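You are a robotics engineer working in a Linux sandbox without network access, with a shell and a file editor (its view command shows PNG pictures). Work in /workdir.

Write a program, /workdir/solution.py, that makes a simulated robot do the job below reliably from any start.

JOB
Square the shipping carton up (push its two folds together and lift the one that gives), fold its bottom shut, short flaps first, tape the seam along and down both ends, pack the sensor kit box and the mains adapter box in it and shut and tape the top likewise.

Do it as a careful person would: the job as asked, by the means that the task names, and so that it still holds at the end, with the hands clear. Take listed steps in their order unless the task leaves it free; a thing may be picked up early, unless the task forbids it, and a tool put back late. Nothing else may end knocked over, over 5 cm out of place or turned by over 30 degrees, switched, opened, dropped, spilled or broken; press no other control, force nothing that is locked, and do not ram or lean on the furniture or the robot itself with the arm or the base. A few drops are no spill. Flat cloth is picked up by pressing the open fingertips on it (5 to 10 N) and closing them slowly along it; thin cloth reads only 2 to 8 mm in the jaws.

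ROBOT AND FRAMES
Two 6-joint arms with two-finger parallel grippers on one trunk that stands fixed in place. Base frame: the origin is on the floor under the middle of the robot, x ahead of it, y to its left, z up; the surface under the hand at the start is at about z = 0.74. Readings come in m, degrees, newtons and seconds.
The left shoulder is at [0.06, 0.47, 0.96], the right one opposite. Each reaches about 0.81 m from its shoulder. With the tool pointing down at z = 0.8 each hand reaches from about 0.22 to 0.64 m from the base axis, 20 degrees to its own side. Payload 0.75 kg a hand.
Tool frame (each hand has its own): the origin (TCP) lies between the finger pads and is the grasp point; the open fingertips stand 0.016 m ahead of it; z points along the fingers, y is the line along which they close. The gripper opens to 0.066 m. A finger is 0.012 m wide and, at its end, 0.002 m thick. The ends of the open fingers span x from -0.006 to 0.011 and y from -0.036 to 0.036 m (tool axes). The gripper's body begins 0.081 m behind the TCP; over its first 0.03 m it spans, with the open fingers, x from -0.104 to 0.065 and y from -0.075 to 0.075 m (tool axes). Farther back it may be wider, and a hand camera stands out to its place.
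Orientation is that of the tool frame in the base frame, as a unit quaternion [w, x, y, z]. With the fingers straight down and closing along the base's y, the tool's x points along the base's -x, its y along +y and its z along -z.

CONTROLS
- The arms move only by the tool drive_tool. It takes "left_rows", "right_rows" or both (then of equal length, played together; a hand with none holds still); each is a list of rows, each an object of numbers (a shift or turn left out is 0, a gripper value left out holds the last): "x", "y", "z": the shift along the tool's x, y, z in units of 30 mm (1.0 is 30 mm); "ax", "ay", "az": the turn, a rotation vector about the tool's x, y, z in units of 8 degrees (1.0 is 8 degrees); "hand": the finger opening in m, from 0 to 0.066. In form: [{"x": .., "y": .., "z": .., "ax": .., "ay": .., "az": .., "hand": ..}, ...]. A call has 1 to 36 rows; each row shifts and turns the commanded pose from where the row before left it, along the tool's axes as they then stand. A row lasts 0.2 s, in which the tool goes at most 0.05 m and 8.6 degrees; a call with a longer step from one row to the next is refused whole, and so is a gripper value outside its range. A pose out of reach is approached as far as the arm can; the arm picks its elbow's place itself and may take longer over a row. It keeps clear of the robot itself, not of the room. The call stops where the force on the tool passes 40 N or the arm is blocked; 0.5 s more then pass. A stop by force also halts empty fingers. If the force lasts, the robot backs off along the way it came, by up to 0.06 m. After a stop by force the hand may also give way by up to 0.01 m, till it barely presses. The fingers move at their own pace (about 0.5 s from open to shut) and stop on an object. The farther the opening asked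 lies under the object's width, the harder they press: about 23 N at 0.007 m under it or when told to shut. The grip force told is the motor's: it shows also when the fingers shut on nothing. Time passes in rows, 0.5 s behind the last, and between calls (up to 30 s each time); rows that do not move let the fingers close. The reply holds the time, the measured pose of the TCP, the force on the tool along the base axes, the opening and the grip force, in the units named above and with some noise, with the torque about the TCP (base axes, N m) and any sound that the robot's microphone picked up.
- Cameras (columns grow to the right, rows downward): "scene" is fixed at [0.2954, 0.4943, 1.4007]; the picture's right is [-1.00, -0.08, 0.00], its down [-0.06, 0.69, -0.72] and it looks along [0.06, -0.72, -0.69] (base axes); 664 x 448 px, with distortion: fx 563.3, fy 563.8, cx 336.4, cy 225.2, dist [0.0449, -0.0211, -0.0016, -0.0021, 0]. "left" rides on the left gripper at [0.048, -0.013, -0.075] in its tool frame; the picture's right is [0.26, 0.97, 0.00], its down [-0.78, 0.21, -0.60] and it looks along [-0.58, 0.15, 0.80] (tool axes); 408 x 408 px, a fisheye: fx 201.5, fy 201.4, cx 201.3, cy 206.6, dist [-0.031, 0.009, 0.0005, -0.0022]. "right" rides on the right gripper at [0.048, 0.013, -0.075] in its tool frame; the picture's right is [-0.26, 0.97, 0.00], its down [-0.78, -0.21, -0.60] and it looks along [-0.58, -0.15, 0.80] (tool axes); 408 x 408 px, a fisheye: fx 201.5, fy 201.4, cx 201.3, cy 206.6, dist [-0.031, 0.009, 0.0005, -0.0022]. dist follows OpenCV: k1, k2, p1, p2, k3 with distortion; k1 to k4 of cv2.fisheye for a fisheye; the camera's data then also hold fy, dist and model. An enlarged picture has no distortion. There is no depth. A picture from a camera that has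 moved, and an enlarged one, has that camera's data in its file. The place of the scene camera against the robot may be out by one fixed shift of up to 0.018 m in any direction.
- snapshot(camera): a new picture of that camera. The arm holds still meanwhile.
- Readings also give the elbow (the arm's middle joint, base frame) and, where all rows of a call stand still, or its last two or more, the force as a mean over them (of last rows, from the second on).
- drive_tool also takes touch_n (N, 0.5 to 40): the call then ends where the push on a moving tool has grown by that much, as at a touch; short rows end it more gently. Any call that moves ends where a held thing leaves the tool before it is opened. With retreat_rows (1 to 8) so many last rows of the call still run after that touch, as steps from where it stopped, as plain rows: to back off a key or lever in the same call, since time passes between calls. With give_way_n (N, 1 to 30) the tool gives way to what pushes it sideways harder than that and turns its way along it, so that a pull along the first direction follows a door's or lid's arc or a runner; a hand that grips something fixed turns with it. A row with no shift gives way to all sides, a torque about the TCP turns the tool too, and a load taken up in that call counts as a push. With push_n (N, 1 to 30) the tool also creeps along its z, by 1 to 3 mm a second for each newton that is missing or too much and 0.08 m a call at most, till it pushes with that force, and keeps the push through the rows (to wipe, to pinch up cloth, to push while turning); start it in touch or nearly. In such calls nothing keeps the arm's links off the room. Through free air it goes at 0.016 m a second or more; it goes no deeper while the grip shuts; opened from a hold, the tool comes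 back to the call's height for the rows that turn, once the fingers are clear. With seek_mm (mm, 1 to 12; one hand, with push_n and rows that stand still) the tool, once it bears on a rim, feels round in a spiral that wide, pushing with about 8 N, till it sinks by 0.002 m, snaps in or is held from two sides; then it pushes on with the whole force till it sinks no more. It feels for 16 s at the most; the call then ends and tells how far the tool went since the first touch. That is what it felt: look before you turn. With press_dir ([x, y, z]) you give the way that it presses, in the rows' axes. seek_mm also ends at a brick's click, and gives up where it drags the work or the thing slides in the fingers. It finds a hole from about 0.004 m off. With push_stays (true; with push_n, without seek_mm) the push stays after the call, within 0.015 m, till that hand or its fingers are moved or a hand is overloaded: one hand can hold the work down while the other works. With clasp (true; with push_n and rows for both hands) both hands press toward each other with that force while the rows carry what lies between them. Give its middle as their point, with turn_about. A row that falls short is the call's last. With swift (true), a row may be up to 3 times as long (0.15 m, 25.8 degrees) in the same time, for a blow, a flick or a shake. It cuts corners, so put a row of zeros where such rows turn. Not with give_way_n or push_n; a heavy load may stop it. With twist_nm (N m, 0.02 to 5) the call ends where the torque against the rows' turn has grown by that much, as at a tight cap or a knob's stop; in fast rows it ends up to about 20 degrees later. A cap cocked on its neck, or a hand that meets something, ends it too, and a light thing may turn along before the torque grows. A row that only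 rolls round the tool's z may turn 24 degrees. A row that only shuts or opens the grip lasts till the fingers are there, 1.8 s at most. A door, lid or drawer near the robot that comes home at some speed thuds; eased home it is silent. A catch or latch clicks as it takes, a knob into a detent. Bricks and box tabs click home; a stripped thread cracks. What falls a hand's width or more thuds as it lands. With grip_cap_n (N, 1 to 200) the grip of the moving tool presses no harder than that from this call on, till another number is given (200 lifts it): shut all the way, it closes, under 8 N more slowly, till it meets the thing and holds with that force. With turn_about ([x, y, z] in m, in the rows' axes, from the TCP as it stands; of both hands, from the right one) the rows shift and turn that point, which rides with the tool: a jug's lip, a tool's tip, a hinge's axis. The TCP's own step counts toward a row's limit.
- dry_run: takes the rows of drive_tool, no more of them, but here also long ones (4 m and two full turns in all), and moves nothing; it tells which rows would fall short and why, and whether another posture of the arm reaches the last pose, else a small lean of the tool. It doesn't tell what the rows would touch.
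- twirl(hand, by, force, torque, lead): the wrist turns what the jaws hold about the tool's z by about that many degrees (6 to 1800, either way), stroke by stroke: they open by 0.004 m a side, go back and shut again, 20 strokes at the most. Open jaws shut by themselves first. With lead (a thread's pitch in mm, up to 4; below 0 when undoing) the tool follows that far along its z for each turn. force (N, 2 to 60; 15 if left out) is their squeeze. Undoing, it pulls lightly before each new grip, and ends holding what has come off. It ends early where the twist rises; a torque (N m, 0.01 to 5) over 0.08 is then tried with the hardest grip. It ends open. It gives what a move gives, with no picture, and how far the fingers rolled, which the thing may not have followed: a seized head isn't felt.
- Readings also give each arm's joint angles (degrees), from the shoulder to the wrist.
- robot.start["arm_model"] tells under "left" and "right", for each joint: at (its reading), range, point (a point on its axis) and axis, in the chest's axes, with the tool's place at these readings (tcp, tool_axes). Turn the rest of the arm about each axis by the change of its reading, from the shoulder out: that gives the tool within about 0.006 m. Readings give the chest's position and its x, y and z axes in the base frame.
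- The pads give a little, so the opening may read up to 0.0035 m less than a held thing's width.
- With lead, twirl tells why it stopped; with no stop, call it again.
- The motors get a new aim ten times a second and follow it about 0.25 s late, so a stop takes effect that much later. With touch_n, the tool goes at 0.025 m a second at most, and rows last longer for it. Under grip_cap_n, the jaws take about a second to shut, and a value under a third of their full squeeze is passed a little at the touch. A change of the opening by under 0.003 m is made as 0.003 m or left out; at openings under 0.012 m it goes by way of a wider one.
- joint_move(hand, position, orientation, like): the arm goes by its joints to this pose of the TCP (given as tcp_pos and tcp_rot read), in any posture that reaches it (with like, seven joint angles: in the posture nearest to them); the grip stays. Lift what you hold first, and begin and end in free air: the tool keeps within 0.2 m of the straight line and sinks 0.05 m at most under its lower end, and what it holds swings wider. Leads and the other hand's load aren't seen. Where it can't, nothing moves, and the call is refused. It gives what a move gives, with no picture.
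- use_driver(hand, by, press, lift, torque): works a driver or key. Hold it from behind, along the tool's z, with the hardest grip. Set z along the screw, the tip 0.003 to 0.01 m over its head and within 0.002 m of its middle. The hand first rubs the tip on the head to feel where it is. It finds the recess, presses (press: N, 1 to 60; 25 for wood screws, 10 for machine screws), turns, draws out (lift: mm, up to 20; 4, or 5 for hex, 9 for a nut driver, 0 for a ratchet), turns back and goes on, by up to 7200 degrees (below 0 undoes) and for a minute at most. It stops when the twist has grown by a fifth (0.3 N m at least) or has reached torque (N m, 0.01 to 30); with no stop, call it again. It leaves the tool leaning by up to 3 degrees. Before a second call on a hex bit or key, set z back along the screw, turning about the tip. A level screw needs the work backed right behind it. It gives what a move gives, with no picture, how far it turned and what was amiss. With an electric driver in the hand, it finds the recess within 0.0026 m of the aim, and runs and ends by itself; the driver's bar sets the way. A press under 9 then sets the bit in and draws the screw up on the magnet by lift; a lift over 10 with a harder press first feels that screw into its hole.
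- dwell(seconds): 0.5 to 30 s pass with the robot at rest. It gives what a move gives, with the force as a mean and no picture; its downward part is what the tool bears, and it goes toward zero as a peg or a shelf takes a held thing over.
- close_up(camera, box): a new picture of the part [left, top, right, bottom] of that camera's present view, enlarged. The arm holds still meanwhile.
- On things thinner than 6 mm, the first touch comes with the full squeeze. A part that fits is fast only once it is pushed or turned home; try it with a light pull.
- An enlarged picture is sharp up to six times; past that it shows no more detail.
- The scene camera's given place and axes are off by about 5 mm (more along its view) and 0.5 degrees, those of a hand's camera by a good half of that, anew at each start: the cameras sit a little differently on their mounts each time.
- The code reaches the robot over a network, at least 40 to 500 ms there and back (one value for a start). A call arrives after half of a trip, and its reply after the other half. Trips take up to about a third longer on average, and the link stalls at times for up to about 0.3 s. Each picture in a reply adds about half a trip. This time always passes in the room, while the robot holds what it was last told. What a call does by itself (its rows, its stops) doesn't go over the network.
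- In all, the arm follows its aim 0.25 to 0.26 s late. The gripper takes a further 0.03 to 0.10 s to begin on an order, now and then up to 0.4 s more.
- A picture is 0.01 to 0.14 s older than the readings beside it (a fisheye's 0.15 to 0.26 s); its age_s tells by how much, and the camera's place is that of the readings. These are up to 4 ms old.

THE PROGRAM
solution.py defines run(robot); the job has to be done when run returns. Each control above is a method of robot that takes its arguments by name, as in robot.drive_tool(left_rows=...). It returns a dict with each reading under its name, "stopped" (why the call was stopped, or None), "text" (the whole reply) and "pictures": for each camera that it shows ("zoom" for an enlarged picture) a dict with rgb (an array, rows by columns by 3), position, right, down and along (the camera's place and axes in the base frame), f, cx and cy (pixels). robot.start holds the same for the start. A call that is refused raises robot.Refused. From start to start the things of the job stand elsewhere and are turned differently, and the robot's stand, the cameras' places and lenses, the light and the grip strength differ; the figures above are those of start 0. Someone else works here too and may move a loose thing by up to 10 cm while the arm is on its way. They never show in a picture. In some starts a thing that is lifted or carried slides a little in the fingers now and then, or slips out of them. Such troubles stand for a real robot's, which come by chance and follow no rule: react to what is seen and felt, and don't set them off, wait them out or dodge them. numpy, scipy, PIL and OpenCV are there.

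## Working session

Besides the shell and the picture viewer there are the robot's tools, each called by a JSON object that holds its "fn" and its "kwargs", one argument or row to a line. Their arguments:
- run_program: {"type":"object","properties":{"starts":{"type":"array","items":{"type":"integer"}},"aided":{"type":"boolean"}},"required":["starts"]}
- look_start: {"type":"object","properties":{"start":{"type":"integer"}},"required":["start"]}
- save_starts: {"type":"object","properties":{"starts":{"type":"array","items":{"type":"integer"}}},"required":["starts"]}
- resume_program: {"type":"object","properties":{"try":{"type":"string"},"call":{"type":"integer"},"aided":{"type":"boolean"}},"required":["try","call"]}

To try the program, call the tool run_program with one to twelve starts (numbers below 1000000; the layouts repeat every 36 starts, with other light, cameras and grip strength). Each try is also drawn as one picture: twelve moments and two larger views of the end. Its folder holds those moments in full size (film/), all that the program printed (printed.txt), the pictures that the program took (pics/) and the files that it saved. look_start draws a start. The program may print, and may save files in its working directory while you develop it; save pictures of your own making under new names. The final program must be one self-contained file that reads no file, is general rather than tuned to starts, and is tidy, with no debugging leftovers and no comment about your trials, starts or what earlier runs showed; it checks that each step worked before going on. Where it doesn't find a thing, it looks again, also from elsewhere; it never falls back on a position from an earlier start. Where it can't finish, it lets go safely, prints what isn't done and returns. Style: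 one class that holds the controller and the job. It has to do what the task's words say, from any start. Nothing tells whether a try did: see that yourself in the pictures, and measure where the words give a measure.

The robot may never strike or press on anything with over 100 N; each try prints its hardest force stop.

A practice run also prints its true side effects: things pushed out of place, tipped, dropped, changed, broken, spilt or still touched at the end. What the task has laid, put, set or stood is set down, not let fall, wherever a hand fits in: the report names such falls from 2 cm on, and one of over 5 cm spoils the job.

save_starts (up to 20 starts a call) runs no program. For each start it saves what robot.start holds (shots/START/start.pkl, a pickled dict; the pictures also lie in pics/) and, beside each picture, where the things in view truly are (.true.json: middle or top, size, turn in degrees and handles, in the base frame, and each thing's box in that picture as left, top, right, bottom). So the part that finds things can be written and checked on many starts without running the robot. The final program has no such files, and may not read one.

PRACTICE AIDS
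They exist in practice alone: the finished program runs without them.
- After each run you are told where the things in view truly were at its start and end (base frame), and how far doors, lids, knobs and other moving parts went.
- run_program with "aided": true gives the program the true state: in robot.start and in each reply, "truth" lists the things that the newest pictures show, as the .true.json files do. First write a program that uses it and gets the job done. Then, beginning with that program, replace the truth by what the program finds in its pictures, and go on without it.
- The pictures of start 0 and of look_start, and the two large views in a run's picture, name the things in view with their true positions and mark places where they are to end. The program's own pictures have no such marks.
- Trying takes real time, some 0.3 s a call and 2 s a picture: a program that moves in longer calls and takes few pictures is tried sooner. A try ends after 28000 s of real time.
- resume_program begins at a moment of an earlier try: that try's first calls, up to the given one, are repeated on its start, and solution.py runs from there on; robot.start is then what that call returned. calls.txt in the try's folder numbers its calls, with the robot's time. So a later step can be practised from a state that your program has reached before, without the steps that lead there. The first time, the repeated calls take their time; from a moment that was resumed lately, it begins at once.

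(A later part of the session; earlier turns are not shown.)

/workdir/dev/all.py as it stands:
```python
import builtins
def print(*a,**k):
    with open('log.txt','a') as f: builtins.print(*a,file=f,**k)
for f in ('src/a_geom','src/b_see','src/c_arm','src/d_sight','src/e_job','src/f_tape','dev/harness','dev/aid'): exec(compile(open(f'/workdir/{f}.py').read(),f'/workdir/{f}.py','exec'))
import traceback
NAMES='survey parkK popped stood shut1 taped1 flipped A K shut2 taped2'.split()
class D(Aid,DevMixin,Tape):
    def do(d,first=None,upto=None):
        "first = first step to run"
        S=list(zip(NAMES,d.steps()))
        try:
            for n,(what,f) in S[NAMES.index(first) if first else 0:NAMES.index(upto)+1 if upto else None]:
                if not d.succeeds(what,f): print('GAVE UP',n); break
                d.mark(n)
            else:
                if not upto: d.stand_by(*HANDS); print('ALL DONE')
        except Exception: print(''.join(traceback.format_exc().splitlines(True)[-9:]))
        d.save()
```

```bash
cd /workdir && cat src/d_sight.py; cat src/a_geom.py
```

```text
class Sight(Arms):
    def __init__(self, robot):
        super().__init__(robot)
        self.mount = {h: np.zeros(3) for h in HANDS}
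        one_arm = np.diag([0.6, 0.5, 0.6, 2.7, 1.2, 2.8]) ** 2
        self.doubt = block_diag(one_arm, one_arm)
        self.things = {}
        self.lie = "face up"
        self.solids["unknown"] = block((0.55, 0, TABLE), (0.7, 1.6, 0.26))

    # ---- looking

    def look(self, hand):
        picture = self.call("snapshot", camera=hand)["pictures"][hand]
        q, (p, R) = self.reading(hand)
        y = self.opening(hand) / 2
        mate = HANDS[hand == "left"]
        fingers = [(0.002, s * (y + out), z, r) for s in (-1, 1)
                   for out, z, r in ((0.001, 0.011, 0.008), (0.004, 0, 0.011), (0.008, -0.013, 0.015),
                                     (0.013, -0.028, 0.02), (0.022, -0.04, 0.026), (0.02, -0.06, 0.026))]
        view = {key: picture[key] for key in ("f", "fy", "cx", "cy", "dist")}
        view.update(hand=hand, reading=(q, (p, R)), colour=cv2.GaussianBlur(picture["rgb"].astype("f4"), (0, 0), 0.7) + 12,
                    camera=((picture["position"] - p) @ R, np.array([picture[k] for k in ("right", "down", "along")]) @ R),
                    fingers=np.array(fingers), mate=self.spheres(mate, self.joints(mate)))
        return self.placed(view)

    def placed(self, view):
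        """A view with its camera and the robot's outline where the calibration now puts them."""
        hand, (q, pose) = view["hand"], view["reading"]
        p, R = self.corrected(hand, q, pose)
        axes, shifts = self.levers(hand, q + self.offset[hand], TIP * Z)
        slopes = np.zeros((6, 2, 6))
        slopes[:, HANDS.index(hand)] = np.hstack([axes, np.radians(shifts)]).T
        centres, radii = view["mate"]
        return dict(view, position=p + R @ (view["camera"][0] + self.mount[hand]), axes=view["camera"][1] @ R.T,
                    tips=p + TIP * R[:, 2], slopes=slopes.reshape(6, 12),
                    robot=(np.vstack([p + view["fingers"][:, :3] @ R.T, centres]), np.r_[view["fingers"][:, 3], radii + 0.008]))

    def watch(self, hand, point, attitudes, distance):
        """Look at a point from the first of the (yaw, pitch, roll) attitudes that can be had, or else from the shoulder."""
        tools = [aim(*attitude) for attitude in attitudes]
        tools += [aim(bearing(point - self.shoulder[hand]), pitch) for pitch in (55, 70, 38)]
        options = [(hand, [tips_at(point - R[:, 2] * distance, R)], 0.9 ** k) for k, R in enumerate(tools)]
        self.approach(self.choose(options, width=0.066), grip=0.066, exactly=False)
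        return self.look(hand)

    def overview(self, hand, pitches=(92, 66)):
        """Look over a hand's half of the table."""
        y = 0.14 if hand == "left" else -0.3
        spots = [(vec(0.34 + (92 - pitch) * 0.0015, y, 1.05), pitch) for pitch in pitches]
        return [self.watch(hand, spot, [(0, pitch), (0, pitch - 8), (0, pitch + 8)], 0) for spot, pitch in spots]

    def fit(self, views, shape, guess, scatter, reaches=(20, 8, 4)):
        """Fit a shape's values and corrections of the joint offsets, whose common covariance is `scatter`."""
        n = len(guess)
        slopes = block_diag(np.eye(n), np.vstack([view["slopes"] for view in views]))
        noise = np.r_[np.zeros(n), np.tile([0.25] * 3 + [0.001] * 3, len(views))]
        prior, spread = np.r_[guess, np.zeros(6 * len(views))], slopes @ scatter @ slopes.T + np.diag(noise ** 2)
        values, left, quality = align(views, shape, prior, spread, reaches)
        gain = np.linalg.solve(spread, slopes @ scatter).T
        return np.r_[guess, np.zeros(12)] + gain @ (values - prior), scatter - gain @ (spread - left) @ gain.T, quality

    def locate(self, views, shape, guess, spread):
        """A shape's values near a guess, and the share of its outline that shows there."""
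        values, _, quality = self.fit(views, shape, guess, block_diag(np.diag(spread) ** 2, self.doubt))
        return values[:-12], quality

    def shape_of(self, name, floor, lie):
        if name == GUN:
            axes, height = LIES[lie]
            return lambda v: gun_shape(vec(v[0], v[1], TABLE + height), turn(2, v[2]) @ axes)
        if name == PACK:
            return pack_shape
        return box_shape(name, floor, carton_shape(self.stance)(self.carton_state()[1])[0] if self.stance == "upright" else ())

    def search(self, name, views, floor=TABLE, enough=0.48):
        """Where on the table or the deck a thing shows in some views; None if it doesn't."""
        best, merit = None, 0
        for guess, score in candidates(views, name, floor):
            for end, lie in product((0,) if name in BOXES else (0, 180), LIES if name == GUN else [self.lie]):
                values, quality = self.locate(views, self.shape_of(name, floor, lie), guess + (0, 0, end), (0.012, 0.012, 5))
                if 'LOUD' in globals(): print('   search', name, lie, values, round(score, 2), round(quality, 2))
                on_deck = gap_to(self.solids["deck"], vec(*values[:2], DECK - 0.01)) < 0
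                if on_deck == (floor == DECK) and score > 0.12 and quality > enough and score * quality ** 2 > merit:
                    best, merit, self.lie = values, score * quality ** 2, lie
        return best

    def note_place(self, name, values, floor=TABLE):
        """Keep a thing's place (x, y, yaw) and keep clear of it."""
        x, y, yaw = values
        height = {GUN: LIES[self.lie][1], PACK: 0.007}.get(name, 0.02)
        centre, R = vec(x, y, floor + height), turn(2, yaw)
        self.things[name] = centre, wrap(yaw)
        if name == GUN:
            R = R @ LIES[self.lie][0]
            self.solids[GUN] = block(centre + R @ (0.157, 0.018, 0), (0.172, 0.127, 0.058), R)
            self.solids["handle"] = block(centre, (0.14, 0.03, 0.04), R)
        else:
            self.solids[name] = block(centre, (0.36, 0.25, 0.014) if name == PACK else BOXES[name], R)

    def find(self, name, views=(), enough=0.48):
        """Find a thing in the views at hand, or else in new ones from elsewhere."""
        for pitches in (None, (92, 66), (80, 55)):
            if pitches:
                views = self.overview("left", pitches) + self.overview("right", pitches)
            for floor in (TABLE, DECK) if name in BOXES else (TABLE,):
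                if views and (values := self.search(name, views, floor, enough)) is not None:
                    return self.note_place(name, values, floor)
        raise Trouble(f"can't find the {name}")

    def recheck(self, name, views, enough=0.55):
        """Look for a thing where it was, or else all over the table; tell by how much its place has changed."""
        before, yaw = self.things[name]
        floor = DECK if before[2] > DECK else TABLE
        values, quality = self.locate(views, self.shape_of(name, floor, self.lie), (*before[:2], yaw), (0.008, 0.008, 4))
        if 'DRAW' in globals(): print('   recheck', name, values, round(quality, 2))
        if quality > enough:
            self.note_place(name, values, floor)
        else:
            self.find(name, views)
        centre, now = self.things[name]
        return np.linalg.norm(centre - before) + 0.001 * abs(wrap(now - yaw))

    # ---- getting ready

    def calibrate(self, views):
        """Find the joints' offsets from how the flat carton shows in one view after another."""
        scatter = None
        for view in views:
            view, quality = self.placed(view), 0
            if scatter is not None:
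                values, narrowed, quality = self.fit([view], pack_shape, place, scatter, (30, 14, 7, 4))
            if quality < 0.38 and (guess := self.search(PACK, [view], enough=0.3)) is not None:
                fresh = block_diag(np.diag([0.04, 0.04, 8]) ** 2, self.doubt)
                values, narrowed, quality = self.fit([view], pack_shape, guess, fresh)
            if 'LOUD' in globals(): print('   calib', view['hand'], round(quality, 2), values if quality else '')
            if quality >= 0.38:
                place, scatter, self.doubt = values[:3], narrowed, narrowed[3:, 3:]
                self.note_place(PACK, place)
                for hand, change in zip(HANDS, values[3:].reshape(2, 6)):
                    self.offset[hand] = self.offset[hand] + change
                    self.target[hand] = self.target[hand] + change

    def map_table(self, views):
        """Find the table's near edge and what else stands on the table."""
        matches, sights = zip(*(chart(view, "table", TABLE) for view in views))
        free = np.any([cv2.medianBlur(match.astype(np.float32), 5) > 0.38 for match in matches], 0)
        seen = np.any(sights, 0)
        share = free.sum(1) / np.maximum(seen.sum(1), 20)
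        self.edge = GRID[np.argmax(share > 0.5), 0, 0]
        other = seen & ~free & (GRID[..., 0] > self.edge + 0.02)
        for name in (KIT, ADAPTER, GUN, "handle"):
            other &= gap_to(self.solids[name], GRID + Z * (TABLE + 0.02)) > (0.012 if name in BOXES else 0.03)
        tall = cv2.morphologyEx(other.astype(np.uint8), cv2.MORPH_OPEN, np.ones((9, 9), np.uint8)) > 0
        fronts = np.where(tall, GRID[..., 0], 1.0).min(0)
        first = 0
        for j in range(1, len(fronts) + 1):
            if j == len(fronts) or np.ptp(fronts[first:j + 1]) > 0.02:
                x, (y0, y1) = fronts[first:j].min(), GRID[0, [first, j - 1], 1]
                if x < self.edge + 0.5:
                    self.solids[f"clutter {j}"] = block((x + 0.2, (y0 + y1) / 2, TABLE), (0.43, y1 - y0 + 0.03, 0.26))
                first = j
        self.solids["back"] = block((self.edge + 0.65, 0, TABLE), (0.3, 1.6, 0.62))
        del self.solids["unknown"]

    def survey(self):
        views = {}
        for hand in HANDS if self.tips("right")[1] < -0.15 else HANDS[::-1]:
            self.mount[hand] = np.zeros(3)
            views[hand] = self.overview(hand)
            view = dict(views[hand][-1], robot=(np.zeros((0, 3)), np.zeros(0)))
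            p, R = self.pose(hand)
            error = align([view], finger_shape(p, R), np.zeros(6), np.diag([0.25] * 3 + [0.003] * 3) ** 2, (14, 6, 3))[0]
            self.mount[hand] = error[3:] @ R - 0.002 * Z
        views = [self.placed(view) for view in views["right"] + views["left"]]
        self.find(PACK, views, 0.3)
        for hand, attitudes in (("right", [(80, 70, 0), (60, 52, 90)]), ("left", [(-45, 68, 0), (-90, 55, 0), (-90, 52, 90)])):
            for yaw, pitch, roll in attitudes:
                others = [(yaw * share, pitch - lower, roll) for lower in (0, 10, 20) for share in (1, 0.7, 0.45)]
                with suppress(Trouble):
                    views.append(self.watch(hand, self.things[PACK][0], others, 0.24))
            self.stand_by(hand)
        self.calibrate(views)
        views = [self.placed(view) for view in views]
        for name in (GUN, KIT, ADAPTER):
            self.find(name, views[:4])
        self.map_table(views)

    def stand_by(self, *hands):
        for hand in hands:
            self.approach(self.choose([(hand, [tips_at(vec(0.3, 0.36 * SIDE[hand], 1.06), aim(0, 80))], 1)]), exactly=False)
from contextlib import suppress
from functools import partial
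from itertools import cycle, product

import numpy as np
import cv2
from scipy.linalg import block_diag
from scipy.spatial.transform import Rotation

X, Y, Z = np.eye(3)
HANDS = ("left", "right")
SIDE = {"left": 1, "right": -1}
ATTEMPTS = 5

# The arm: link lengths (m), joint ranges (degrees) and the fingertips' lead over the TCP.
ELBOW = np.array([0.0596, 0.0, 0.3])
FOREARM, HAND, TIP = 0.3, 0.1998, 0.016
JOINTS = [0, 1, 3, 4, 5, 6]
LOW = np.array([-175.0, -104, 2, -175, -105, -175]) + 2
HIGH = np.array([175.0, 70, 178, 175, 126, 175]) - 2
STIFFNESS = np.array([45.0, 230, 200, 60, 45, 10.5])
LAG = np.array([0.2, 0.55, 0.42, 0.1, 0.2, 0.3])
SAG = np.array([0.0, 0.35, 0.3, 0.3, 0.0, -0.3])
TABLE, DECK = 0.74, 0.833

# The carton's frame: x along the seam to the robot's left, y across it to the near side, origin amid the walls.
LONG, WIDE, LOW_HINGE, HIGH_HINGE, FLAP, SKIN = 0.107, 0.0765, 0.0465, 0.0505, 0.075, 0.002
FLAPS = {"left": X, "right": -X, "near": Y, "far": -Y}
MIDDLE_HEIGHT = {"lying": TABLE + WIDE + SKIN, "inverted": TABLE + HIGH_HINGE + FLAP, "upright": TABLE + HIGH_HINGE + SKIN}
KIT, ADAPTER, GUN, PACK = "sensor kit box", "mains adapter box", "tape gun", "flat carton"
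BOXES = {ADAPTER: np.array([0.082, 0.05, 0.04]), KIT: np.array([0.11, 0.054, 0.04])}
BOX_BALLS = np.array([(along, 0, 0, 0.032) for along in (-0.03, 0, 0.03)])

# The tape gun's frame: origin amid its handle, x towards the roller, z along the roller's axle.
TAIL, GRASP, ROLL, ROLLER = np.array([(-0.042, 0, 0), (0.038, 0, -0.003), (0.1255, 0.027, 0), (0.23, -0.033, 0)])
NOSE = np.array([0.244, 0, -0.028])
GUN_BALLS = np.array([(-0.045, 0, 0, 0.022), (-0.005, 0, 0, 0.022), (*ROLL, 0.062),
                      (0.19, -0.02, 0, 0.033), (0.226, -0.028, 0, 0.028)])


class Trouble(Exception):
    """A step that could not be done."""


class Astray(Trouble):
    """A move that the arm could not follow."""


def require(condition, trouble):
    if not condition:
        raise Trouble(trouble)


def vec(*values):
    return np.array(values, float)


def unit(v):
    return np.asarray(v, float) / np.linalg.norm(v)


def wrap(degrees, period=360):
    return (degrees + period / 2) % period - period / 2


def turn(axis, degrees):
    """Rotation matrices about base axis 0, 1 or 2, for one angle or an array of them."""
    a = np.radians(degrees)
    R = np.zeros(np.shape(a) + (3, 3))
    i, j = (axis + 1) % 3, (axis + 2) % 3
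    R[..., axis, axis] = 1
    R[..., i, i] = R[..., j, j] = np.cos(a)
    R[..., j, i] = np.sin(a)
    R[..., i, j] = -np.sin(a)
    return R


def rotvec(R):
    return Rotation.from_matrix(R).as_rotvec()


def rotation(v):
    return Rotation.from_rotvec(v).as_matrix()


def heading(degrees):
    return turn(2, degrees)[:, 0]


def bearing(v):
    return float(np.degrees(np.arctan2(v[1], v[0])))


def aim(yaw, pitch, roll=0):
    """Tool axes: pointing along `yaw`, `pitch` below the level; at roll 0 the camera bracket is on top."""
    return turn(2, yaw) @ turn(1, 90 + pitch) @ turn(2, roll)


def tips_at(point, R):
    """The tool pose that puts the fingertips at a point."""
    return np.asarray(point, float) - TIP * R[:, 2], R


def blend(a, b, t):
    return a[0] + (b[0] - a[0]) * t, rotation(rotvec(b[1] @ a[1].T) * t) @ a[1]


def block(centre, size, R=np.eye(3)):
    """A cuboid to keep clear of."""
    return np.asarray(centre, float), np.asarray(size, float) / 2, R


def gap_to(solid, points):
    centre, half, R = solid
    d = np.abs((points - centre) @ R) - half
    return np.linalg.norm(np.maximum(d, 0), axis=-1) + np.minimum(d.max(axis=-1), 0)


def steps(a, b, shift, degrees, whole=True):
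    """How many steps of at most this shift and turn lead from one pose to another."""
    angle = np.degrees(np.arccos(np.clip((np.sum(a[1] * b[1]) - 1) / 2, -1, 1)))
    count = max(np.linalg.norm(b[0] - a[0]) / shift, angle / degrees)
    return max(1, int(np.ceil(count))) if whole else count


def between(poses):
    """The poses with others filled in between them."""
    filled = [poses[0]]
    for a, b in zip(poses, poses[1:]):
        parts = steps(a, b, 0.04, 12)
        filled += [blend(a, b, (k + 1) / parts) for k in range(parts)]
    return filled


def least(choices):
    """The lowest score among some hands' chosen ways."""
    return min(choice[3] for choice in choices)


def flap_frame(name, angle):
    """In the carton's frame: the middle of an upper flap's hinge, and its axes along, away from and off the hinge."""
    out, a = FLAPS[name], np.radians(angle)
    hinge = out * (LONG, WIDE, 0) + Z * (LOW_HINGE if out[0] else HIGH_HINGE)
    return hinge, np.column_stack([np.cross(Z, out), Z * np.cos(a) - out * np.sin(a), out * np.cos(a) + Z * np.sin(a)])


GUN_TOOL = aim(0, 51, 180)
# How the gun can lie: its axes at yaw 0, and its handle's height over the table.
LIES = {"face up": (np.eye(3), 0.029), "face down": (turn(0, 180), 0.029),
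        "on its roll": (turn(1, -21) @ turn(0, -90), 0.033), "on its roller": (turn(1, -7) @ turn(0, 90), 0.018)}
# Opening the flat carton: the angle of its short walls, and the push along them (N).
OPENING = [(11, 6), (11, 9), (11, 12), (25, 11), (40, 9), (55, 7), (72, 6), (92, 6), (108, 6), (124, 5), (108, 5), (92, 4)]
SHORT_FOLD = (0, 25, 50, 75, 100, 122)
# How a box goes in: its middle along the seam and over the table, and how far the hand leans to the left.
SET_DOWN = {ADAPTER: [(-0.03, 0.22, 18), (-0.035, 0.08, 18), (-0.052, 0.039, 18)],
            KIT: [(-0.015, 0.22, 14), (0, 0.13, 5), (0.015, 0.08, 0), (0.015, 0.047, 0), (0, 0.044, 0), (0, 0.028, 0)]}
SEAM = [(along, across, HIGH_HINGE + SKIN) for along in np.linspace(-0.09, 0.09, 5) for across in (-0.008, 0.008)]
# The roller's way: its axle along the seam and up, the gun's lean ahead, and the push along the seam and up (N).
TAPE_START = [(-0.16, 0.012, -40, 0, 0), (-0.135, 0.012, -40, 0, 0)]
TAPE_UP = [(-0.1213, 0.012, -40, 5, 0), (-0.1213, 0.027, -40, 5, 1.5), (-0.1213, 0.043, -34, 5, 1.5)]
TAPE_ON = [(-0.1213, 0.055, -26, 2.5, 1.5), (-0.1213, 0.069, -20, 0.5, 1.5), (-0.105, 0.07, -15, 1, 0),
           (-0.095, 0.0648, -10, 1, -5), (-0.06, 0.0648, 0, 1, -6), (-0.02, 0.0648, 15, 1, -6)]
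TAPE_OFF = [(0.01, 0.0648, 19, 1, -6), (0.04, 0.0648, 23, 1, -5.5), (0.07, 0.0648, 28, 1, -5), (0.095, 0.0648, 38, 0.5, -4.5)]
TAPE_EDGE = [(0.112, 0.063, 46, 0.5, -3)] + [(along, 0.054, 53, 0, -1) for along in (0.122, 0.13, 0.138, 0.146)]
TAPE_DOWN = [(0.1213, 0.05, 57, -5.5, -1), (0.1213, 0.04, 62, -6.5, 0), (0.1213, 0.028, 62, -6.5, 0)]
TAPE_CUT = [(0.1213, 0.022, 62, -6.5, 0), (0.1213, 0.023, 52, -4, 0), (0.1213, 0.024, 44, -4, 0), (0.1213, 0.024, 37, -3, 0)]
TAPE_CLEAR = [(0.155, 0.029, 38, 0, 0), (0.15, 0.09, 25, 0, 0), (-0.08, 0.11, 0, 0, 0)]
# Where else to look for the carton: changes of its x, y and yaw, the least first.
NEARBY = sorted(product((0, 0.045, -0.045, 0.09, -0.09), (0, 0.045, -0.045, 0.09, -0.09), (0, 22, -22)),
                key=lambda move: np.hypot(*move[:2]) + 0.002 * abs(move[2]))
```

```bash
cd /workdir && grep -nE "MARK|mark|Could not|clasp|seen|station|let up|carry" runs/121_start44/log.txt | tail -70 | cut -c1-260
```

```text
1:== MARK survey call 22 t=33.4 real=126
4:== MARK parkA call 40 t=73.1 real=242
8:Could not set the two boxes aside: stopped in row 1 (left hand): the held thing left the tool; the commanded pose is now the measured one.
10:== MARK parkA call 66 t=99.9 real=337
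13:== MARK parkA call 85 t=132.4 real=437
14:== MARK parkK call 85 t=132.4 real=437
20:== MARK lined call 98 t=158.9 real=526
22:== MARK popped call 131 t=217.6 real=696
24:== MARK stood call 147 t=263.8 real=839
27:== MARK short call 179 t=314.5 real=998
29:   let up far 40 10
31:   let up near 67 13
32:== MARK shut1 call 217 t=380.0 real=1227
33:   station [  0.39   -0.155 127.   ] 8
35:== MARK carried call 232 t=409.4 real=1336
51:== MARK mid call 281 t=482.4 real=1588
63:== MARK laid call 303 t=503.7 real=1666
68:== MARK taped1 call 324 t=556.7 real=1802
71:== MARK flipped call 357 t=630.0 real=1953
80:== MARK A call 437 t=749.6 real=2180
86:== MARK K call 466 t=793.2 real=2241
88:   let up near 61 12
89:== MARK near call 503 t=859.6 real=2350
91:   let up far 52 8
92:== MARK shut2 call 525 t=899.2 real=2413
93:   station [  0.39   -0.155 127.   ] 8
97:== MARK carried call 569 t=988.4 real=2514
101:Could not tape its top: no hand can reach.
105:   station [  0.39   -0.155 127.   ] 8
110:== MARK carried call 644 t=1123.2 real=2668
127:== MARK mid call 689 t=1193.4 real=2814
131:Could not tape its top: the roller is stuck.
134:Could not tape its top: can't find the carton.
137:   station [  0.39   -0.155 127.   ] 0
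138:   station [  0.415  -0.155 127.   ] 0
139:   station [  0.365  -0.155 127.   ] 0
140:   station [  0.39   -0.135 127.   ] 0
141:   station [  0.415  -0.135 127.   ] 0
142:   station [  0.365  -0.135 127.   ] 0
143:   station [  0.39   -0.175 127.   ] 0
144:   station [  0.415  -0.175 127.   ] 0
145:   station [  0.365  -0.175 127.   ] 0
146:   station [  0.39   -0.155 122.   ] 0
147:   station [  0.415  -0.155 122.   ] 0
148:   station [  0.365  -0.155 122.   ] 0
149:   station [  0.39   -0.175 122.   ] 0
150:   station [  0.415  -0.175 122.   ] 0
151:   station [  0.365  -0.175 122.   ] 0
152:   station [  0.39   -0.155 132.   ] 0
153:   station [  0.365  -0.155 132.   ] 0
154:   station [  0.39   -0.135 132.   ] 0
155:   station [  0.365  -0.135 132.   ] 0
156:   station [  0.39   -0.175 132.   ] 0
157:   station [  0.365  -0.175 132.   ] 0
158:Could not tape its top: no room to tape the carton.
```

```bash
cd /workdir && cat tmp/t22.py; cat dev/aid.py | head -120; cat go.sh; cat tmp/sum.sh
```

```text
exec(open('/workdir/tmp/t1.py').read())
def which(d,end):
    ch=d.carry_choices(d.place,vec(*end),0); out=[]
    for h,way,bend,sc in ch:
        if h is None: out.append('none'); continue
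        M=d.carton[1].T@way[2][1]
        best=min(product((0,25,-25,50,-50),(90,-90)),key=lambda a:np.linalg.norm(turn(0,a[0])@aim(90+90*SIDE[h],51,a[1])-M))
        q=d.inverse(h,way[2],bend); pts,r=d.spheres(h,q,0)
        g={n:(round(1000*(gap_to(d.solids[n],pts)-r).min()),int(np.argmin(gap_to(d.solids[n],pts)-r))) for n in ('near','far')}
        out.append(f'{h} {best} b{bend} {sc:.1f} {g}')
    return ' | '.join(out)
for s in (38,44,37,39,40,43,47):
    d=load(f'121_start{s}','shut2'); end=d.taping_place(); print(s,d.place.round(3),{k:round(v) for k,v in d.flaps.items()},end); print('   ',which(d,end))
    d.place_carton(d.stance,*(vec(*end)+(0.003,0.009,-3))); print('   again',which(d,end))
print()
for run in sorted(glob.glob('/workdir/runs/12[1]_start*')+glob.glob('/workdir/runs/118_start*')):
    d=load(run.split('/')[-1],'survey'); V=pickle.load(open(run+'/views.pkl','rb'))
    ys=[t['centre'][1] for v in V[:12] for n,t in v['truth'].items() if n=='blue patch lead']
    e=[round(c[1]-h[1],3) for n,(c,h,_) in d.solids.items() if 'clutter' in n and 0.05<c[1]<0.4 and c[0]-h[0]<d.edge+0.4]
    print(run[-7:],'plug',round(ys[0]-0.024,3) if ys else None,'edge',min(e) if e else None,'station',round(d.station(),3),'gun',d.things[GUN][0][:2].round(2))
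class Aid:
    verbose=()
    use_truth=True
    def note(s,tag):
        if tag.startswith('pick '): print('  ',s.err(tag[5:])); return
        if tag=='trouble': print('   at call',s._n,s.state['time_s'],[l.split(', in ')[1].split()[0] for l in traceback.format_exc().split('\n') if ', in ' in l][1:]); return
        if tag=='pack': print('  ',s.err(PACK),s.things[PACK][0][:2],round(s.things[PACK][1])); return
        if not any(tag.startswith(v) for v in s.verbose): return
        if tag=='slid': print('   slid',*[((s.pose(h)[0]-s.goal(h)[0])*1000).round() for h in HANDS]); return
        if tag.startswith('gun'): s.call('snapshot',camera='scene'); g=s.T('red tape gun'); print(tag,g['centre'],g['handles'],g['yaw'],g['tilt'],s.state['right_force']); return
        if tag.startswith('roll'): return s.true_roller(tag)
        if tag.startswith('steer'): print('        ',tag,round(s._hand[1],2),s.heard); return
        s.fl(tag); print('      ',*[f"{h[0]} dp={((s.pose(h)[0]-s.goal(h)[0])*1000).round()} F={np.round(s.state[h+'_force'])} w={s.opening(h)}" for h in HANDS])
        if tag.startswith('lower'): b=s._truth[tag[6:]]; print('    box',((vec(*b['centre'])-s.carton[0])@s.carton[1]*1000).round(),b['tilt'])
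    def true_carton(s,stance=None,T=None,near=None):
        T=T or s._truth; stance=stance or s.stance; near=s.place[2] if near is None else near
        g=lambda k,f='centre':np.array(T['shipping carton '+k][f])
        t=g('left wall')-g('right wall'); c=(g('left wall')+g('right wall'))/2; yaw=bearing(t)
        swap=abs(wrap(yaw-near))>90; yaw=near+wrap(yaw-near,180)
        part='top' if stance=='upright' else 'bottom'
        a={k:float(T.get(f'shipping carton {k} {part} flap',{}).get('now',np.nan)) for k in('left','right','front','back')}
        front=(g('back wall')-c)@heading(yaw+90)<0 if stance!='lying' else True
        b=g('back wall')-c; sh=np.degrees(np.arcsin(np.clip(b@heading(yaw)/WIDE,-1,1)))*(-1 if front else 1)
        return vec(c[0],c[1],yaw,sh,a['right' if swap else 'left'],a['left' if swap else 'right'],a['front' if front else 'back'],a['back' if front else 'front'])
    def seen(s,values,quality,guess):
        q=np.round(quality if len(quality)<4 else [len(quality),max(quality)],2)
        try: t=s.true_carton()
        except KeyError: print(f'[{s._n}] {s.stance[:3]}',values.round(3)[:2],values[2:].round().astype(int),q); return
        k=vec(1000,1000,1,1,1,1,1,1); I=lambda v:' '.join(f'{x:.0f}' for x in v)
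        print(f'[{s._n}] {s.stance[:3]} true {I(t*k)} | guess {I(((guess-t)*k)[:3])} | fit {I((values-t)*k)}',q)
        s._views[-1]['carton']=(s.stance,guess,t)
    def true_gun(s):
        from scipy.optimize import least_squares
        s.call('snapshot',camera='scene'); g=s.T('red tape gun'); H=vec(*g['handles'][0]); p,R=s.pose('right'); G0=R@s.gun_in_hand[1]
        def res(v):
            G=rotation(v)@G0
            return np.r_[(G@(0.0933,0.0172,0)-(vec(*g['centre'])-H))/0.0005,(np.degrees(np.arccos(G[2,2]))-g['tilt'])/0.4,wrap(bearing(G[:,0])-g['yaw'])*np.hypot(*G[:2,0])/0.4,v/0.1]
        return H,rotation(least_squares(res,np.zeros(3)).x)@G0,G0
    def true_roller(s,tag=''):
        H,G,G0=s.true_gun(); p,R=s.pose('right')
        r=H+G@ROLLER; nom=p+R@s.working_point['right']; c,y=s.tbox(); C=turn(2,s.place[2]+wrap(y-s.place[2],180))
        I=lambda v:' '.join(f'{x:.0f}' for x in v)
        print(f'[{s._n}]',tag[5:],'| true',I((r-c)@C*1000),'axle t,z',I(np.degrees(G[:,2]@C)[[0,2]]),'| read',I((nom-s.carton[0])@s.carton[1]*1000),'axle',I(np.degrees(G0[:,2]@s.carton[1])[[0,2]]),'| piv',I(np.degrees(rotvec(G0.T@G))),'F',I(vec(*s.state['right_force'])@C),'car',I((c-s.carton[0])@C*1000),round(wrap(y-s.place[2],180)),'w',round(1e3*s.opening('right'),1),s.heard[getattr(s,'_h',0):]); s._h=len(s.heard)
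#!/bin/bash
# go.sh SRC FIRST UPTO [verbose] [pre python] [post python]
cat > /workdir/solution.py <<F
exec(open('/workdir/dev/all.py').read())
def run(robot):
    d=D(robot); d.dev_init(${1:+'$1'}); d.verbose=tuple('$4'.split())
    $5
    d.do('$2','$3')
    $6
F
mkdir -p /workdir/hist; cat /workdir/src/*.py > /workdir/hist/$(date +%d%H%M%S).py
#!/bin/bash
for d in runs/$1_*; do echo -n "= ${d#runs/}: "; grep -E "MARK|Could not|GAVE|ALL DONE|Error" $d/log.txt | awk '{ if ($2=="MARK") {if ($3!="parkA" && $3!="survey") printf "%s ", $3; t=$6} else {sub(/Could not [^:]*: /,""); printf "[%s] ", substr($0,1,70)} } END {print t}'; done
```

```bash
cd /workdir && sed -n 88,136p runs/121_start44/log.txt | cut -c1-200; echo; grep -n "MARK K" runs/121_start38/log.txt; sed -n '/MARK K/,$p' runs/121_start38/log.txt | head -30 | cut -c1-200; python tmp/t22.py 2>&1 | cut -c1-250
```

```text
   let up near 61 12
== MARK near call 503 t=859.6 real=2350
[525] upr true 386 -13 85 -2 105 89 53 45 | guess -5 12 1 | fit -8 -2 -0 3 -9 5 1 1 [0.58]
   let up far 52 8
== MARK shut2 call 525 t=899.2 real=2413
   station [  0.39   -0.155 127.   ] 8
[540] upr true 364 -130 120 -2 104 88 42 43 | guess 26 -25 7 | fit -6 17 1 1 -3 1 5 -1 [4.  0.6]
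[554] upr true 392 -116 118 -2 104 88 42 34 | guess -2 -39 9 | fit -10 4 1 -1 -1 -2 -1 7 [0.31 0.61]
[569] upr true 360 -120 121 -2 103 88 42 35 | guess 31 -35 6 | fit -2 3 1 -0 -0 -3 -1 1 [0.4  0.55]
== MARK carried call 569 t=988.4 real=2514
   recheck tape gun [ 0.3594 -0.479   9.209 ] 0.85
   tape g err [ 0. -2.] 0.2
   handle [-1. -0. -4.] 0.86
Could not tape its top: no hand can reach.
   at call 583 1011.7 ['tape', 'lay_strip', 'approach']
   recheck tape gun [ 0.3595 -0.4819  8.7447] 0.85
[598] upr true 360 -120 121 -2 103 88 42 35 | guess -2 3 1 | fit -2 3 1 -0 -2 -2 -0 -2 [0.67 0.67]
   station [  0.39   -0.155 127.   ] 8
[613] upr true 404 -114 112 -2 103 88 42 34 | guess -14 -41 15 | fit -6 -0 1 -0 -1 -3 2 -0 [8.   0.56]
[628] upr true 336 -138 137 -2 103 88 42 35 | guess 53 -17 -10 | fit -3 8 1 3 -4 -6 1 -2 [14.    0.58]
  !![629] left hand out of reach, approached as far as the arm can: row 13 (row 13: the arm would meet the robot's body; short by 0.014 m and 6.0 degrees)
[644] upr true 389 -161 125 -2 103 88 42 35 | guess 1 6 2 | fit -2 6 1 -1 -3 -3 -3 -3 [0.63 0.29]
== MARK carried call 644 t=1123.2 real=2668
   recheck tape gun [ 0.3596 -0.482   8.6902] 0.85
   tape g err [ 1. -2.] -0.3
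   handle [-1. -0. -4.] 0.86
         steer 0 0 0.76 
   confirm [ 6.  0. -1.] 0.71
         steer -137 -0 9 > 0 | 0.77 
         steer -121 3 3 > -1 | 0.79  rip
         steer -124 2 15 > -3 | 0.8  rip
         steer -125 -1 33 > -2 | 0.8  rip
         steer -125 -4 49 > -0 | 0.81 
         steer -118 -3 69 > 2 | 0.8 
         steer -106 2 67 > 1 | 0.83 
         steer -98 3 62 > -1 | 0.81 
         steer -105 5 62 > -4 | 0.75 
         steer -16 2 54 > -6 | 0.79 
  !![688] heard: snap
== MARK mid call 689 t=1193.4 real=2814
         steer -3 -3 57 > -4 | 0.76 
         steer 0 -8 59 > 1 | 0.78 
         steer -4 -5 64 > 4 | 0.78 
Could not tape its top: the roller is stuck.
   at call 697 1210.5 ['tape', 'lay_strip', 'follow_seam']
   recheck tape gun [ 0.3673 -0.4813  7.842 ] 0.85
Could not tape its top: can't find the carton.
   at call 717 1270.1 ['recover', 'see_carton']
[721] upr true 462 -85 72 -2 103 83 0 41 | guess -75 -70 55 | fit 22 -31 90 2 -3 2 90 49 [150.     0.43]

79:== MARK K call 426 t=761.1 real=1975
== MARK K call 426 t=761.1 real=1975
[463] upr true 386 -4 87 -2 105 89 50 -31 | guess 5 2 2 | fit -4 8 2 2 -2 2 -5 2 [0.57]
   let up near 69 13
== MARK near call 463 t=827.4 real=2078
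[485] upr true 446 -8 82 -2 105 89 53 26 | guess -64 13 7 | fit 2 -8 -1 -1 -3 -3 -2 26 [75.    0.48]
   let up far 138 10
== MARK shut2 call 485 t=870.0 real=2143
   station [  0.39   -0.155 127.   ] 3.3
   station [  0.415  -0.155 127.   ] 8
[500] upr true 417 -148 125 -2 105 89 53 26 | guess -2 -8 2 | fit 1 2 -1 -0 -3 -2 -0 23 [0.62]
[514] upr true 388 -129 130 -2 104 88 42 26 | guess 27 -26 -3 | fit -3 3 -0 -1 -3 -1 4 24 [20.    0.62]
[528] upr true 412 -155 128 -2 104 88 42 26 | guess 3 0 -1 | fit -2 2 0 -1 -2 -1 1 23 [0.64 0.47]
== MARK carried call 528 t=968.0 real=2278
   recheck tape gun [ 0.3547 -0.5023 13.7413] 0.86
   tape g err [ 5. -0.] 0.7
   handle [2. 0. 1.] 0.86
Could not tape its top: no hand can reach.
   at call 539 997.2 ['tape', 'lay_strip', 'approach']
  !![540] stopped in row 3 (right hand): the held thing left the tool; the commanded pose is now the measured one
Could not tape its top: the tape gun has slipped out.
   at call 543 1005.5 ['recover', 'put_gun_back', 'return_gun', 'approach', 'swing', 'play']
   recheck tape gun [ 0.3094 -0.5311  8.4549] 0.86
   tape g err [ 2. -3.] -0.5
   handle [4. 3. 0.] 0.85
   recheck tape gun [ 0.3529 -0.5017 14.3753] 0.84
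[573] upr true 412 -155 128 -2 104 88 42 26 | guess -2 2 0 | fit -3 -1 1 -0 -3 -1 2 18 [0.64 0.64]
   station [  0.39   -0.155 127.   ] 8
[590] upr true 390 -152 125 -2 104 88 42 26 | guess -1 -3 2 | fit 2 2 1 -1 -3 -1 1 26 [0.61 0.61]
== MARK carried call 590 t=1096.4 real=2417
   recheck tape gun [ 0.3534 -0.5013 13.9645] 0.85
<string>:5: DeprecationWarning: Pickle, copy, and deepcopy support will be removed from itertools in Python 3.14.
   station [  0.39   -0.155 127.   ] 3.3
   station [  0.415  -0.155 127.   ] 8
38 [ 0.448 -0.016 81.161] {'left': 102, 'right': 86, 'near': 51, 'far': 50} (np.float64(0.41500000000000004), -0.155, 127)
    left (-50, -90) b-1 8.8 {'near': (17, 3), 'far': (61, 2)} | right (0, -90) b-1 11.7 {'near': (22, 3), 'far': (22, 3)}
   again left (25, 90) b-1 10.2 {'near': (40, 7), 'far': (17, 7)} | right (0, -90) b1 11.6 {'near': (22, 3), 'far': (22, 3)}
   station [  0.39   -0.155 127.   ] 8
44 [ 0.378 -0.016 85.135] {'left': 96, 'right': 94, 'near': 54, 'far': 50} (np.float64(0.39), -0.155, 127)
    left (25, 90) b-1 10.1 {'near': (36, 7), 'far': (17, 7)} | right (0, 90) b1 11.8 {'near': (20, 7), 'far': (22, 7)}
   again left (25, 90) b-1 10.2 {'near': (36, 7), 'far': (17, 7)} | right (0, 90) b1 11.8 {'near': (20, 7), 'far': (22, 7)}
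   station [  0.39   -0.155 127.   ] 8
37 [ 0.367 -0.017 82.574] {'left': 104, 'right': 88, 'near': 51, 'far': 50} (np.float64(0.39), -0.155, 127)
    left (25, 90) b-1 8.1 {'near': (39, 7), 'far': (17, 7)} | right (0, 90) b1 11.8 {'near': (22, 7), 'far': (22, 7)}
   again left (-25, -90) b-1 10.2 {'near': (17, 3), 'far': (40, 3)} | right (0, 90) b1 11.8 {'near': (22, 7), 'far': (22, 7)}
   station [  0.39   -0.155 127.   ] 7.2
   station [  0.415  -0.155 127.   ] 8
39 [ 0.387 -0.006 87.793] {'left': 105, 'right': 82, 'near': 52, 'far': 50} (np.float64(0.41500000000000004), -0.155, 127)
    left (25, 90) b-1 9.1 {'near': (39, 7), 'far': (17, 7)} | right (0, 90) b1 11.8 {'near': (21, 7), 'far': (22, 7)}
   again left (25, -90) b1 10.3 {'near': (39, 3), 'far': (17, 3)} | right (0, 90) b1 11.8 {'near': (21, 7), 'far': (22, 7)}
   station [  0.39   -0.155 127.   ] 8
40 [ 0.376  0.014 88.933] {'left': 105, 'right': 89, 'near': 53, 'far': 50} (np.float64(0.39), -0.155, 127)
    left (50, -90) b1 8.9 {'near': (58, 2), 'far': (17, 3)} | right (0, 90) b1 11.8 {'near': (20, 7), 'far': (22, 7)}
   again left (-25, -90) b-1 10.2 {'near': (16, 3), 'far': (40, 3)} | right (0, 90) b1 11.8 {'near': (20, 7), 'far': (22, 7)}
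   station [  0.39   -0.155 127.   ] 8
43 [ 0.385 -0.011 87.6  ] {'left': 103, 'right': 82, 'near': 51, 'far': 50} (np.float64(0.39), -0.155, 127)
    left (50, -90) b1 8.9 {'near': (60, 11), 'far': (17, 3)} | right (0, 90) b1 11.8 {'near': (22, 7), 'far': (22, 7)}
   again left (-25, -90) b-1 10.2 {'near': (17, 3), 'far': (40, 3)} | right (0, 90) b1 11.8 {'near': (22, 7), 'far': (22, 7)}
   station [  0.39   -0.155 127.   ] 8
47 [ 0.37  -0.006 89.923] {'left': 104, 'right': 85, 'near': 53, 'far': 50} (np.float64(0.39), -0.155, 127)
    left (25, 90) b-1 8.8 {'near': (38, 7), 'far': (17, 7)} | right (0, 90) b1 11.8 {'near': (21, 7), 'far': (22, 7)}
   again left (-25, -90) b-1 10.2 {'near': (16, 3), 'far': (40, 3)} | right (0, 90) b1 11.8 {'near': (21, 7), 'far': (22, 7)}

start17 plug 0.148 edge 0.11 station 0.39 gun [ 0.36 -0.59]
start18 plug 0.148 edge 0.125 station 0.39 gun [ 0.36 -0.58]
start22 plug 0.248 edge 0.22 station 0.39 gun [ 0.36 -0.48]
start23 plug 0.198 edge 0.175 station 0.36 gun [ 0.37 -0.51]
start24 plug 0.248 edge 0.205 station 0.39 gun [ 0.35 -0.37]
start25 plug 0.248 edge 0.22 station 0.39 gun [ 0.35 -0.48]
start26 plug 0.198 edge 0.16 station 0.35 gun [ 0.34 -0.49]
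start27 plug 0.298 edge 0.25 station 0.415 gun [ 0.45 -0.41]
start28 plug 0.348 edge 0.3 station 0.39 gun [ 0.4  -0.38]
start29 plug 0.248 edge 0.205 station 0.39 gun [ 0.39 -0.48]
start30 plug 0.248 edge 0.205 station 0.39 gun [ 0.39 -0.56]
start31 plug 0.248 edge 0.2 station 0.355 gun [ 0.33 -0.44]
start36 plug 0.148 edge 0.115 station 0.39 gun [ 0.42 -0.53]
start37 plug 0.198 edge 0.165 station 0.39 gun [ 0.41 -0.5 ]
start38 plug 0.248 edge 0.21 station 0.39 gun [ 0.35 -0.5 ]
start39 plug 0.248 edge 0.215 station 0.39 gun [ 0.37 -0.54]
start40 plug 0.198 edge 0.17 station 0.39 gun [ 0.42 -0.54]
start41 plug 0.248 edge 0.215 station 0.39 gun [ 0.44 -0.46]
start42 plug 0.248 edge 0.22 station 0.39 gun [ 0.35 -0.48]
start43 plug 0.198 edge 0.16 station 0.39 gun [ 0.45 -0.51]
start44 plug 0.248 edge 0.23 station 0.39 gun [ 0.36 -0.47]
start45 plug 0.298 edge 0.275 station 0.39 gun [ 0.44 -0.41]
start46 plug 0.298 edge 0.26 station 0.39 gun [ 0.41 -0.39]
start47 plug 0.248 edge 0.215 station 0.39 gun [ 0.35 -0.47]
```

```bash
cd /workdir && ls runs/121_start44 | head -40; sed -n 526,556p runs/121_start44/calls.txt | cut -c1-260; cat dev/harness.py; cat tmp/t1.py
```

```text
calls.txt
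film
film.png
log.txt
marks.pkl
pics
printed.txt
solution.py
views.pkl
526 907.7 s drive_tool
527 908.5 s drive_tool
528 913.1 s drive_tool
529 914.1 s drive_tool
530 915.1 s drive_tool
531 916.0 s drive_tool
532 917.4 s drive_tool
533 918.2 s drive_tool
534 921.8 s drive_tool
535 922.5 s drive_tool
536 924.5 s drive_tool
537 929.7 s drive_tool
538 929.8 s snapshot
539 932.2 s drive_tool
540 932.3 s snapshot
541 937.6 s drive_tool
542 940.2 s drive_tool
543 941.1 s drive_tool
544 942.1 s drive_tool
545 943.1 s drive_tool
546 944.5 s drive_tool
547 945.2 s drive_tool
548 947.0 s drive_tool
549 947.8 s drive_tool
550 949.7 s drive_tool
551 954.1 s drive_tool
552 954.1 s snapshot
553 956.6 s drive_tool
554 956.6 s snapshot
555 965.5 s drive_tool
556 968.9 s drive_tool
# dev-only helpers, exec'd after the src files
import pickle,glob,os,sys,time
np.set_printoptions(precision=4,suppress=True,linewidth=220)
OUT=[]
def DRAW(views,counts,D,M):
  k=0; OUT.clear()
  for view,n in zip(views,counts):
    im=cv2.resize(np.clip(view['colour'][:,:,::-1]-12,0,255).astype('u1'),None,fx=2,fy=2,interpolation=cv2.INTER_CUBIC)
    if n:
      for (a,b,_),nn,dd,mm in zip(*view['drawn'],D[k:k+n],M[k:k+n]):
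        a,b=(a*0.75+b*0.25+nn*dd+0.25)*2,(b*0.75+a*0.25+nn*dd+0.25)*2
        cv2.line(im,tuple((a*16).astype(int)),tuple((b*16).astype(int)),(0,255,0) if mm>0.3 else (255,0,255),1,cv2.LINE_AA,4)
    OUT.append(im); k+=n
TN={GUN:'red tape gun'}
def packtruth(T):
    b=T['shipping carton back wall']['centre']; l=T['shipping carton left wall']['centre']
    y=bearing(vec(*b)-l); c=vec(*b)-heading(y)*0.075
    return vec(c[0],c[1],y)
class DevMixin:
    _n=0
    def dev_init(s,src=None):
        s._truth={}; s._marks={}; s._views=[]; s._note(s.robot.start); s._t0=time.time()
        if src:
            now=s.robot.start; best=(9e9,)
            for f in glob.glob(f'/workdir/runs/{src}*/marks.pkl'):
                try: M=pickle.load(open(f,'rb'))
                except Exception: continue
                for t,m in M.items():
                    if abs(t-now['time_s'])<15:
                        d=pickle.loads(m['d']); e=sum(np.abs(d['target'][h]-d['offset'][h]-s.reading(h)[0]).sum() for h in HANDS)+2*abs(t-now['time_s'])
                        if e<best[0]: best=e,f,t,M
            e,f,t,M=best
            print('restored',f.split('/')[3],M[t]['_name'],t,now['time_s'],round(e,1)); s.__dict__.update(pickle.loads(M[t]['d'])); s._marks={k:v for k,v in M.items() if k<=t}
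            pickle.dump(s._marks,open('marks.pkl','wb'))
    def _note(s,r):
        for t in r.get('truth',[]) or []: s._truth[t['name']]=dict(t,_n=s._n)
    def call(s,name,**k):
        s._n+=1
        r=super().call(name,**k); s._note(r)
        ex=[l for l in r['text'].split('\n') if l and not l.startswith(('time_s','left_','right_','chest','left joints allow','right joints allow','stops so far')) and name not in ('close_up','snapshot','dry_run','joint_move')]
        if ex and not (all(l.startswith('heard: rip') and 'snap' not in l for l in ex)): print(f'  !![{s._n}]',' / '.join(ex)[:200])
        return r
    def look(s,hand):
        v=super().look(hand); v['n']=s._n
        s._views.append(dict(v,colour=np.clip(v['colour']-12+0.5,0,255).astype('u1'),truth=dict(s._truth),stance=getattr(s,'stance',None)))
        return v
    def save(s): pickle.dump(s._views,open('views.pkl','wb'))
    def mark(s,name):
        d={k:v for k,v in s.__dict__.items() if k not in('robot','views','state','_marks','_views','_t0','verbose') and not callable(v)}; d['_w']={h:s.opening(h) for h in HANDS}
        s._marks[s.state['time_s']]={'_name':name,'d':pickle.dumps(d)}
        pickle.dump(s._marks,open('marks.pkl','wb')); s.save(); print(f'== MARK {name} call {s._n} t={s.state["time_s"]} real={time.time()-s._t0:.0f}')
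    def show(s,tag='',hs=HANDS):
        for h in ([hs] if isinstance(hs,str) else hs):
            p,R=s.pose(h); pc,Rc=s.goal(h)
            print(f"[{s._n}] {tag} {h[0]} tip={s.tips(h).round(3)} dp={((p-pc)*1000).round()} F={np.round(s.state[h+'_force'])} w={s.opening(h)} q={s.joints(h).round()}")
    def T(s,k): return s._truth['shipping carton '+k] if 'shipping carton '+k in s._truth else s._truth[k]
    def tbox(s):
        W={k:s._truth.get(f'shipping carton {k} wall') for k in('left','right','back')}
        if not (W['left'] and W['right']): return np.zeros(3),0
        a,b=vec(*W['left']['centre']),vec(*W['right']['centre'])
        return (a+b)/2,bearing(a-b)
    def fl(s,tag='',snap=True):
        if 'truth' not in s.state and not s._truth: return
        if snap: s.call('snapshot',camera='scene')
        g=lambda k:s._truth.get('shipping carton '+k,{}).get('now',-99)
        c,y=s.tbox()
        part='top' if getattr(s,'stance','')=='upright' else 'bottom'
        print(f"[{s._n}] {tag} wall {g('left wall'):.0f}",*[f"{k[0]}{g(f'{k} {part} flap'):.0f}" for k in('left','right','front','back')],f"c={c.round(3)} yaw={y:.0f} tilt={s._truth.get('shipping carton',{}).get('tilt')}",end='')
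    def true_place(s,name):
        if name==PACK: return packtruth(s._truth)
        t=s._truth[TN.get(name,name)]; return vec(*(t['handles'][0] if name==GUN else t['centre'])[:2],t['yaw'])
    def err(s,name):
        try:
            c,y=s.things[name]; t=s.true_place(name); return f"{name[:6]} err {((c[:2]-t[:2])*1000).round()} {wrap(y-t[2],180 if name in BOXES else 360):.1f}"
        except KeyError: return name+' ?'
    def zoom(s,P,half=70,cam='scene'):
        sys.path.insert(0,'/workdir/dev'); import lib
        if cam!='scene' or not hasattr(s,'_scene'):
            c=s.call('snapshot',camera=cam)['pictures'][cam]
            if cam=='scene': s._scene=c
        else: c=s._scene
        H,W=c['rgb'].shape[:2]; u=lib.project(c,np.array(P))[0]; hx=half*W/H
        u=np.clip(u,[hx,half],[W-1-hx,H-1-half])
        return s.call('close_up',camera=cam,box=[int(b) for b in (u[0]-hx,u[1]-half,u[0]+hx,u[1]+half)])['pictures']['zoom']
import pickle,glob
exec(open('/workdir/dev/all.py').read())
class F: start=pickle.load(open('/workdir/shots/0/start.pkl','rb'))
def load(run,name):
    d=D(F); M=pickle.load(open(sorted(glob.glob(f'/workdir/runs/{run}*/marks.pkl'),key=len)[0],'rb')); t=[k for k in M if M[k]['_name']==name][-1]; d.__dict__.update(pickle.loads(M[t]['d'])); return d
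print=builtins.print
def why(d,options,ignore,width,bends=(1,-1),top=4):
    out=[]
    for k,(h,way,m) in enumerate(options):
        for bend in bends:
            p=d.follow(h,between(way),bend)
            if p is not None:
                g={n:round(1000*d.clearance(h,p,['mate',*[i for i in ignore if i in('table','load')]]+[x for x in d.solids if x!=n],width).min()) for n in ['-']+list(d.solids) if n not in ignore}
                out.append((min(g.values()),h,k,bend,round(d.spare(h,p),1),{n:v for n,v in g.items() if v<6 and (n=='-' or v<g['-'])}))
    print('  reachable',len(out),'of',len(options))
    for o in sorted(out,key=lambda o:-o[0])[:top]: print('   ',o)
def spy(d):
    old=d.choose
    def choose(options,ignore=(),width=None,bends=(1,-1)):
        r=old(options,ignore,width,bends)
        if r[0] is None: why(d,options,ignore,width,bends)
        return r
    d.choose=choose
def solids(d):
    for k,s in d.solids.items(): print('   ',k,(s[0]-s[1])[:2].round(3),(s[0]+s[1])[:2].round(3))
```

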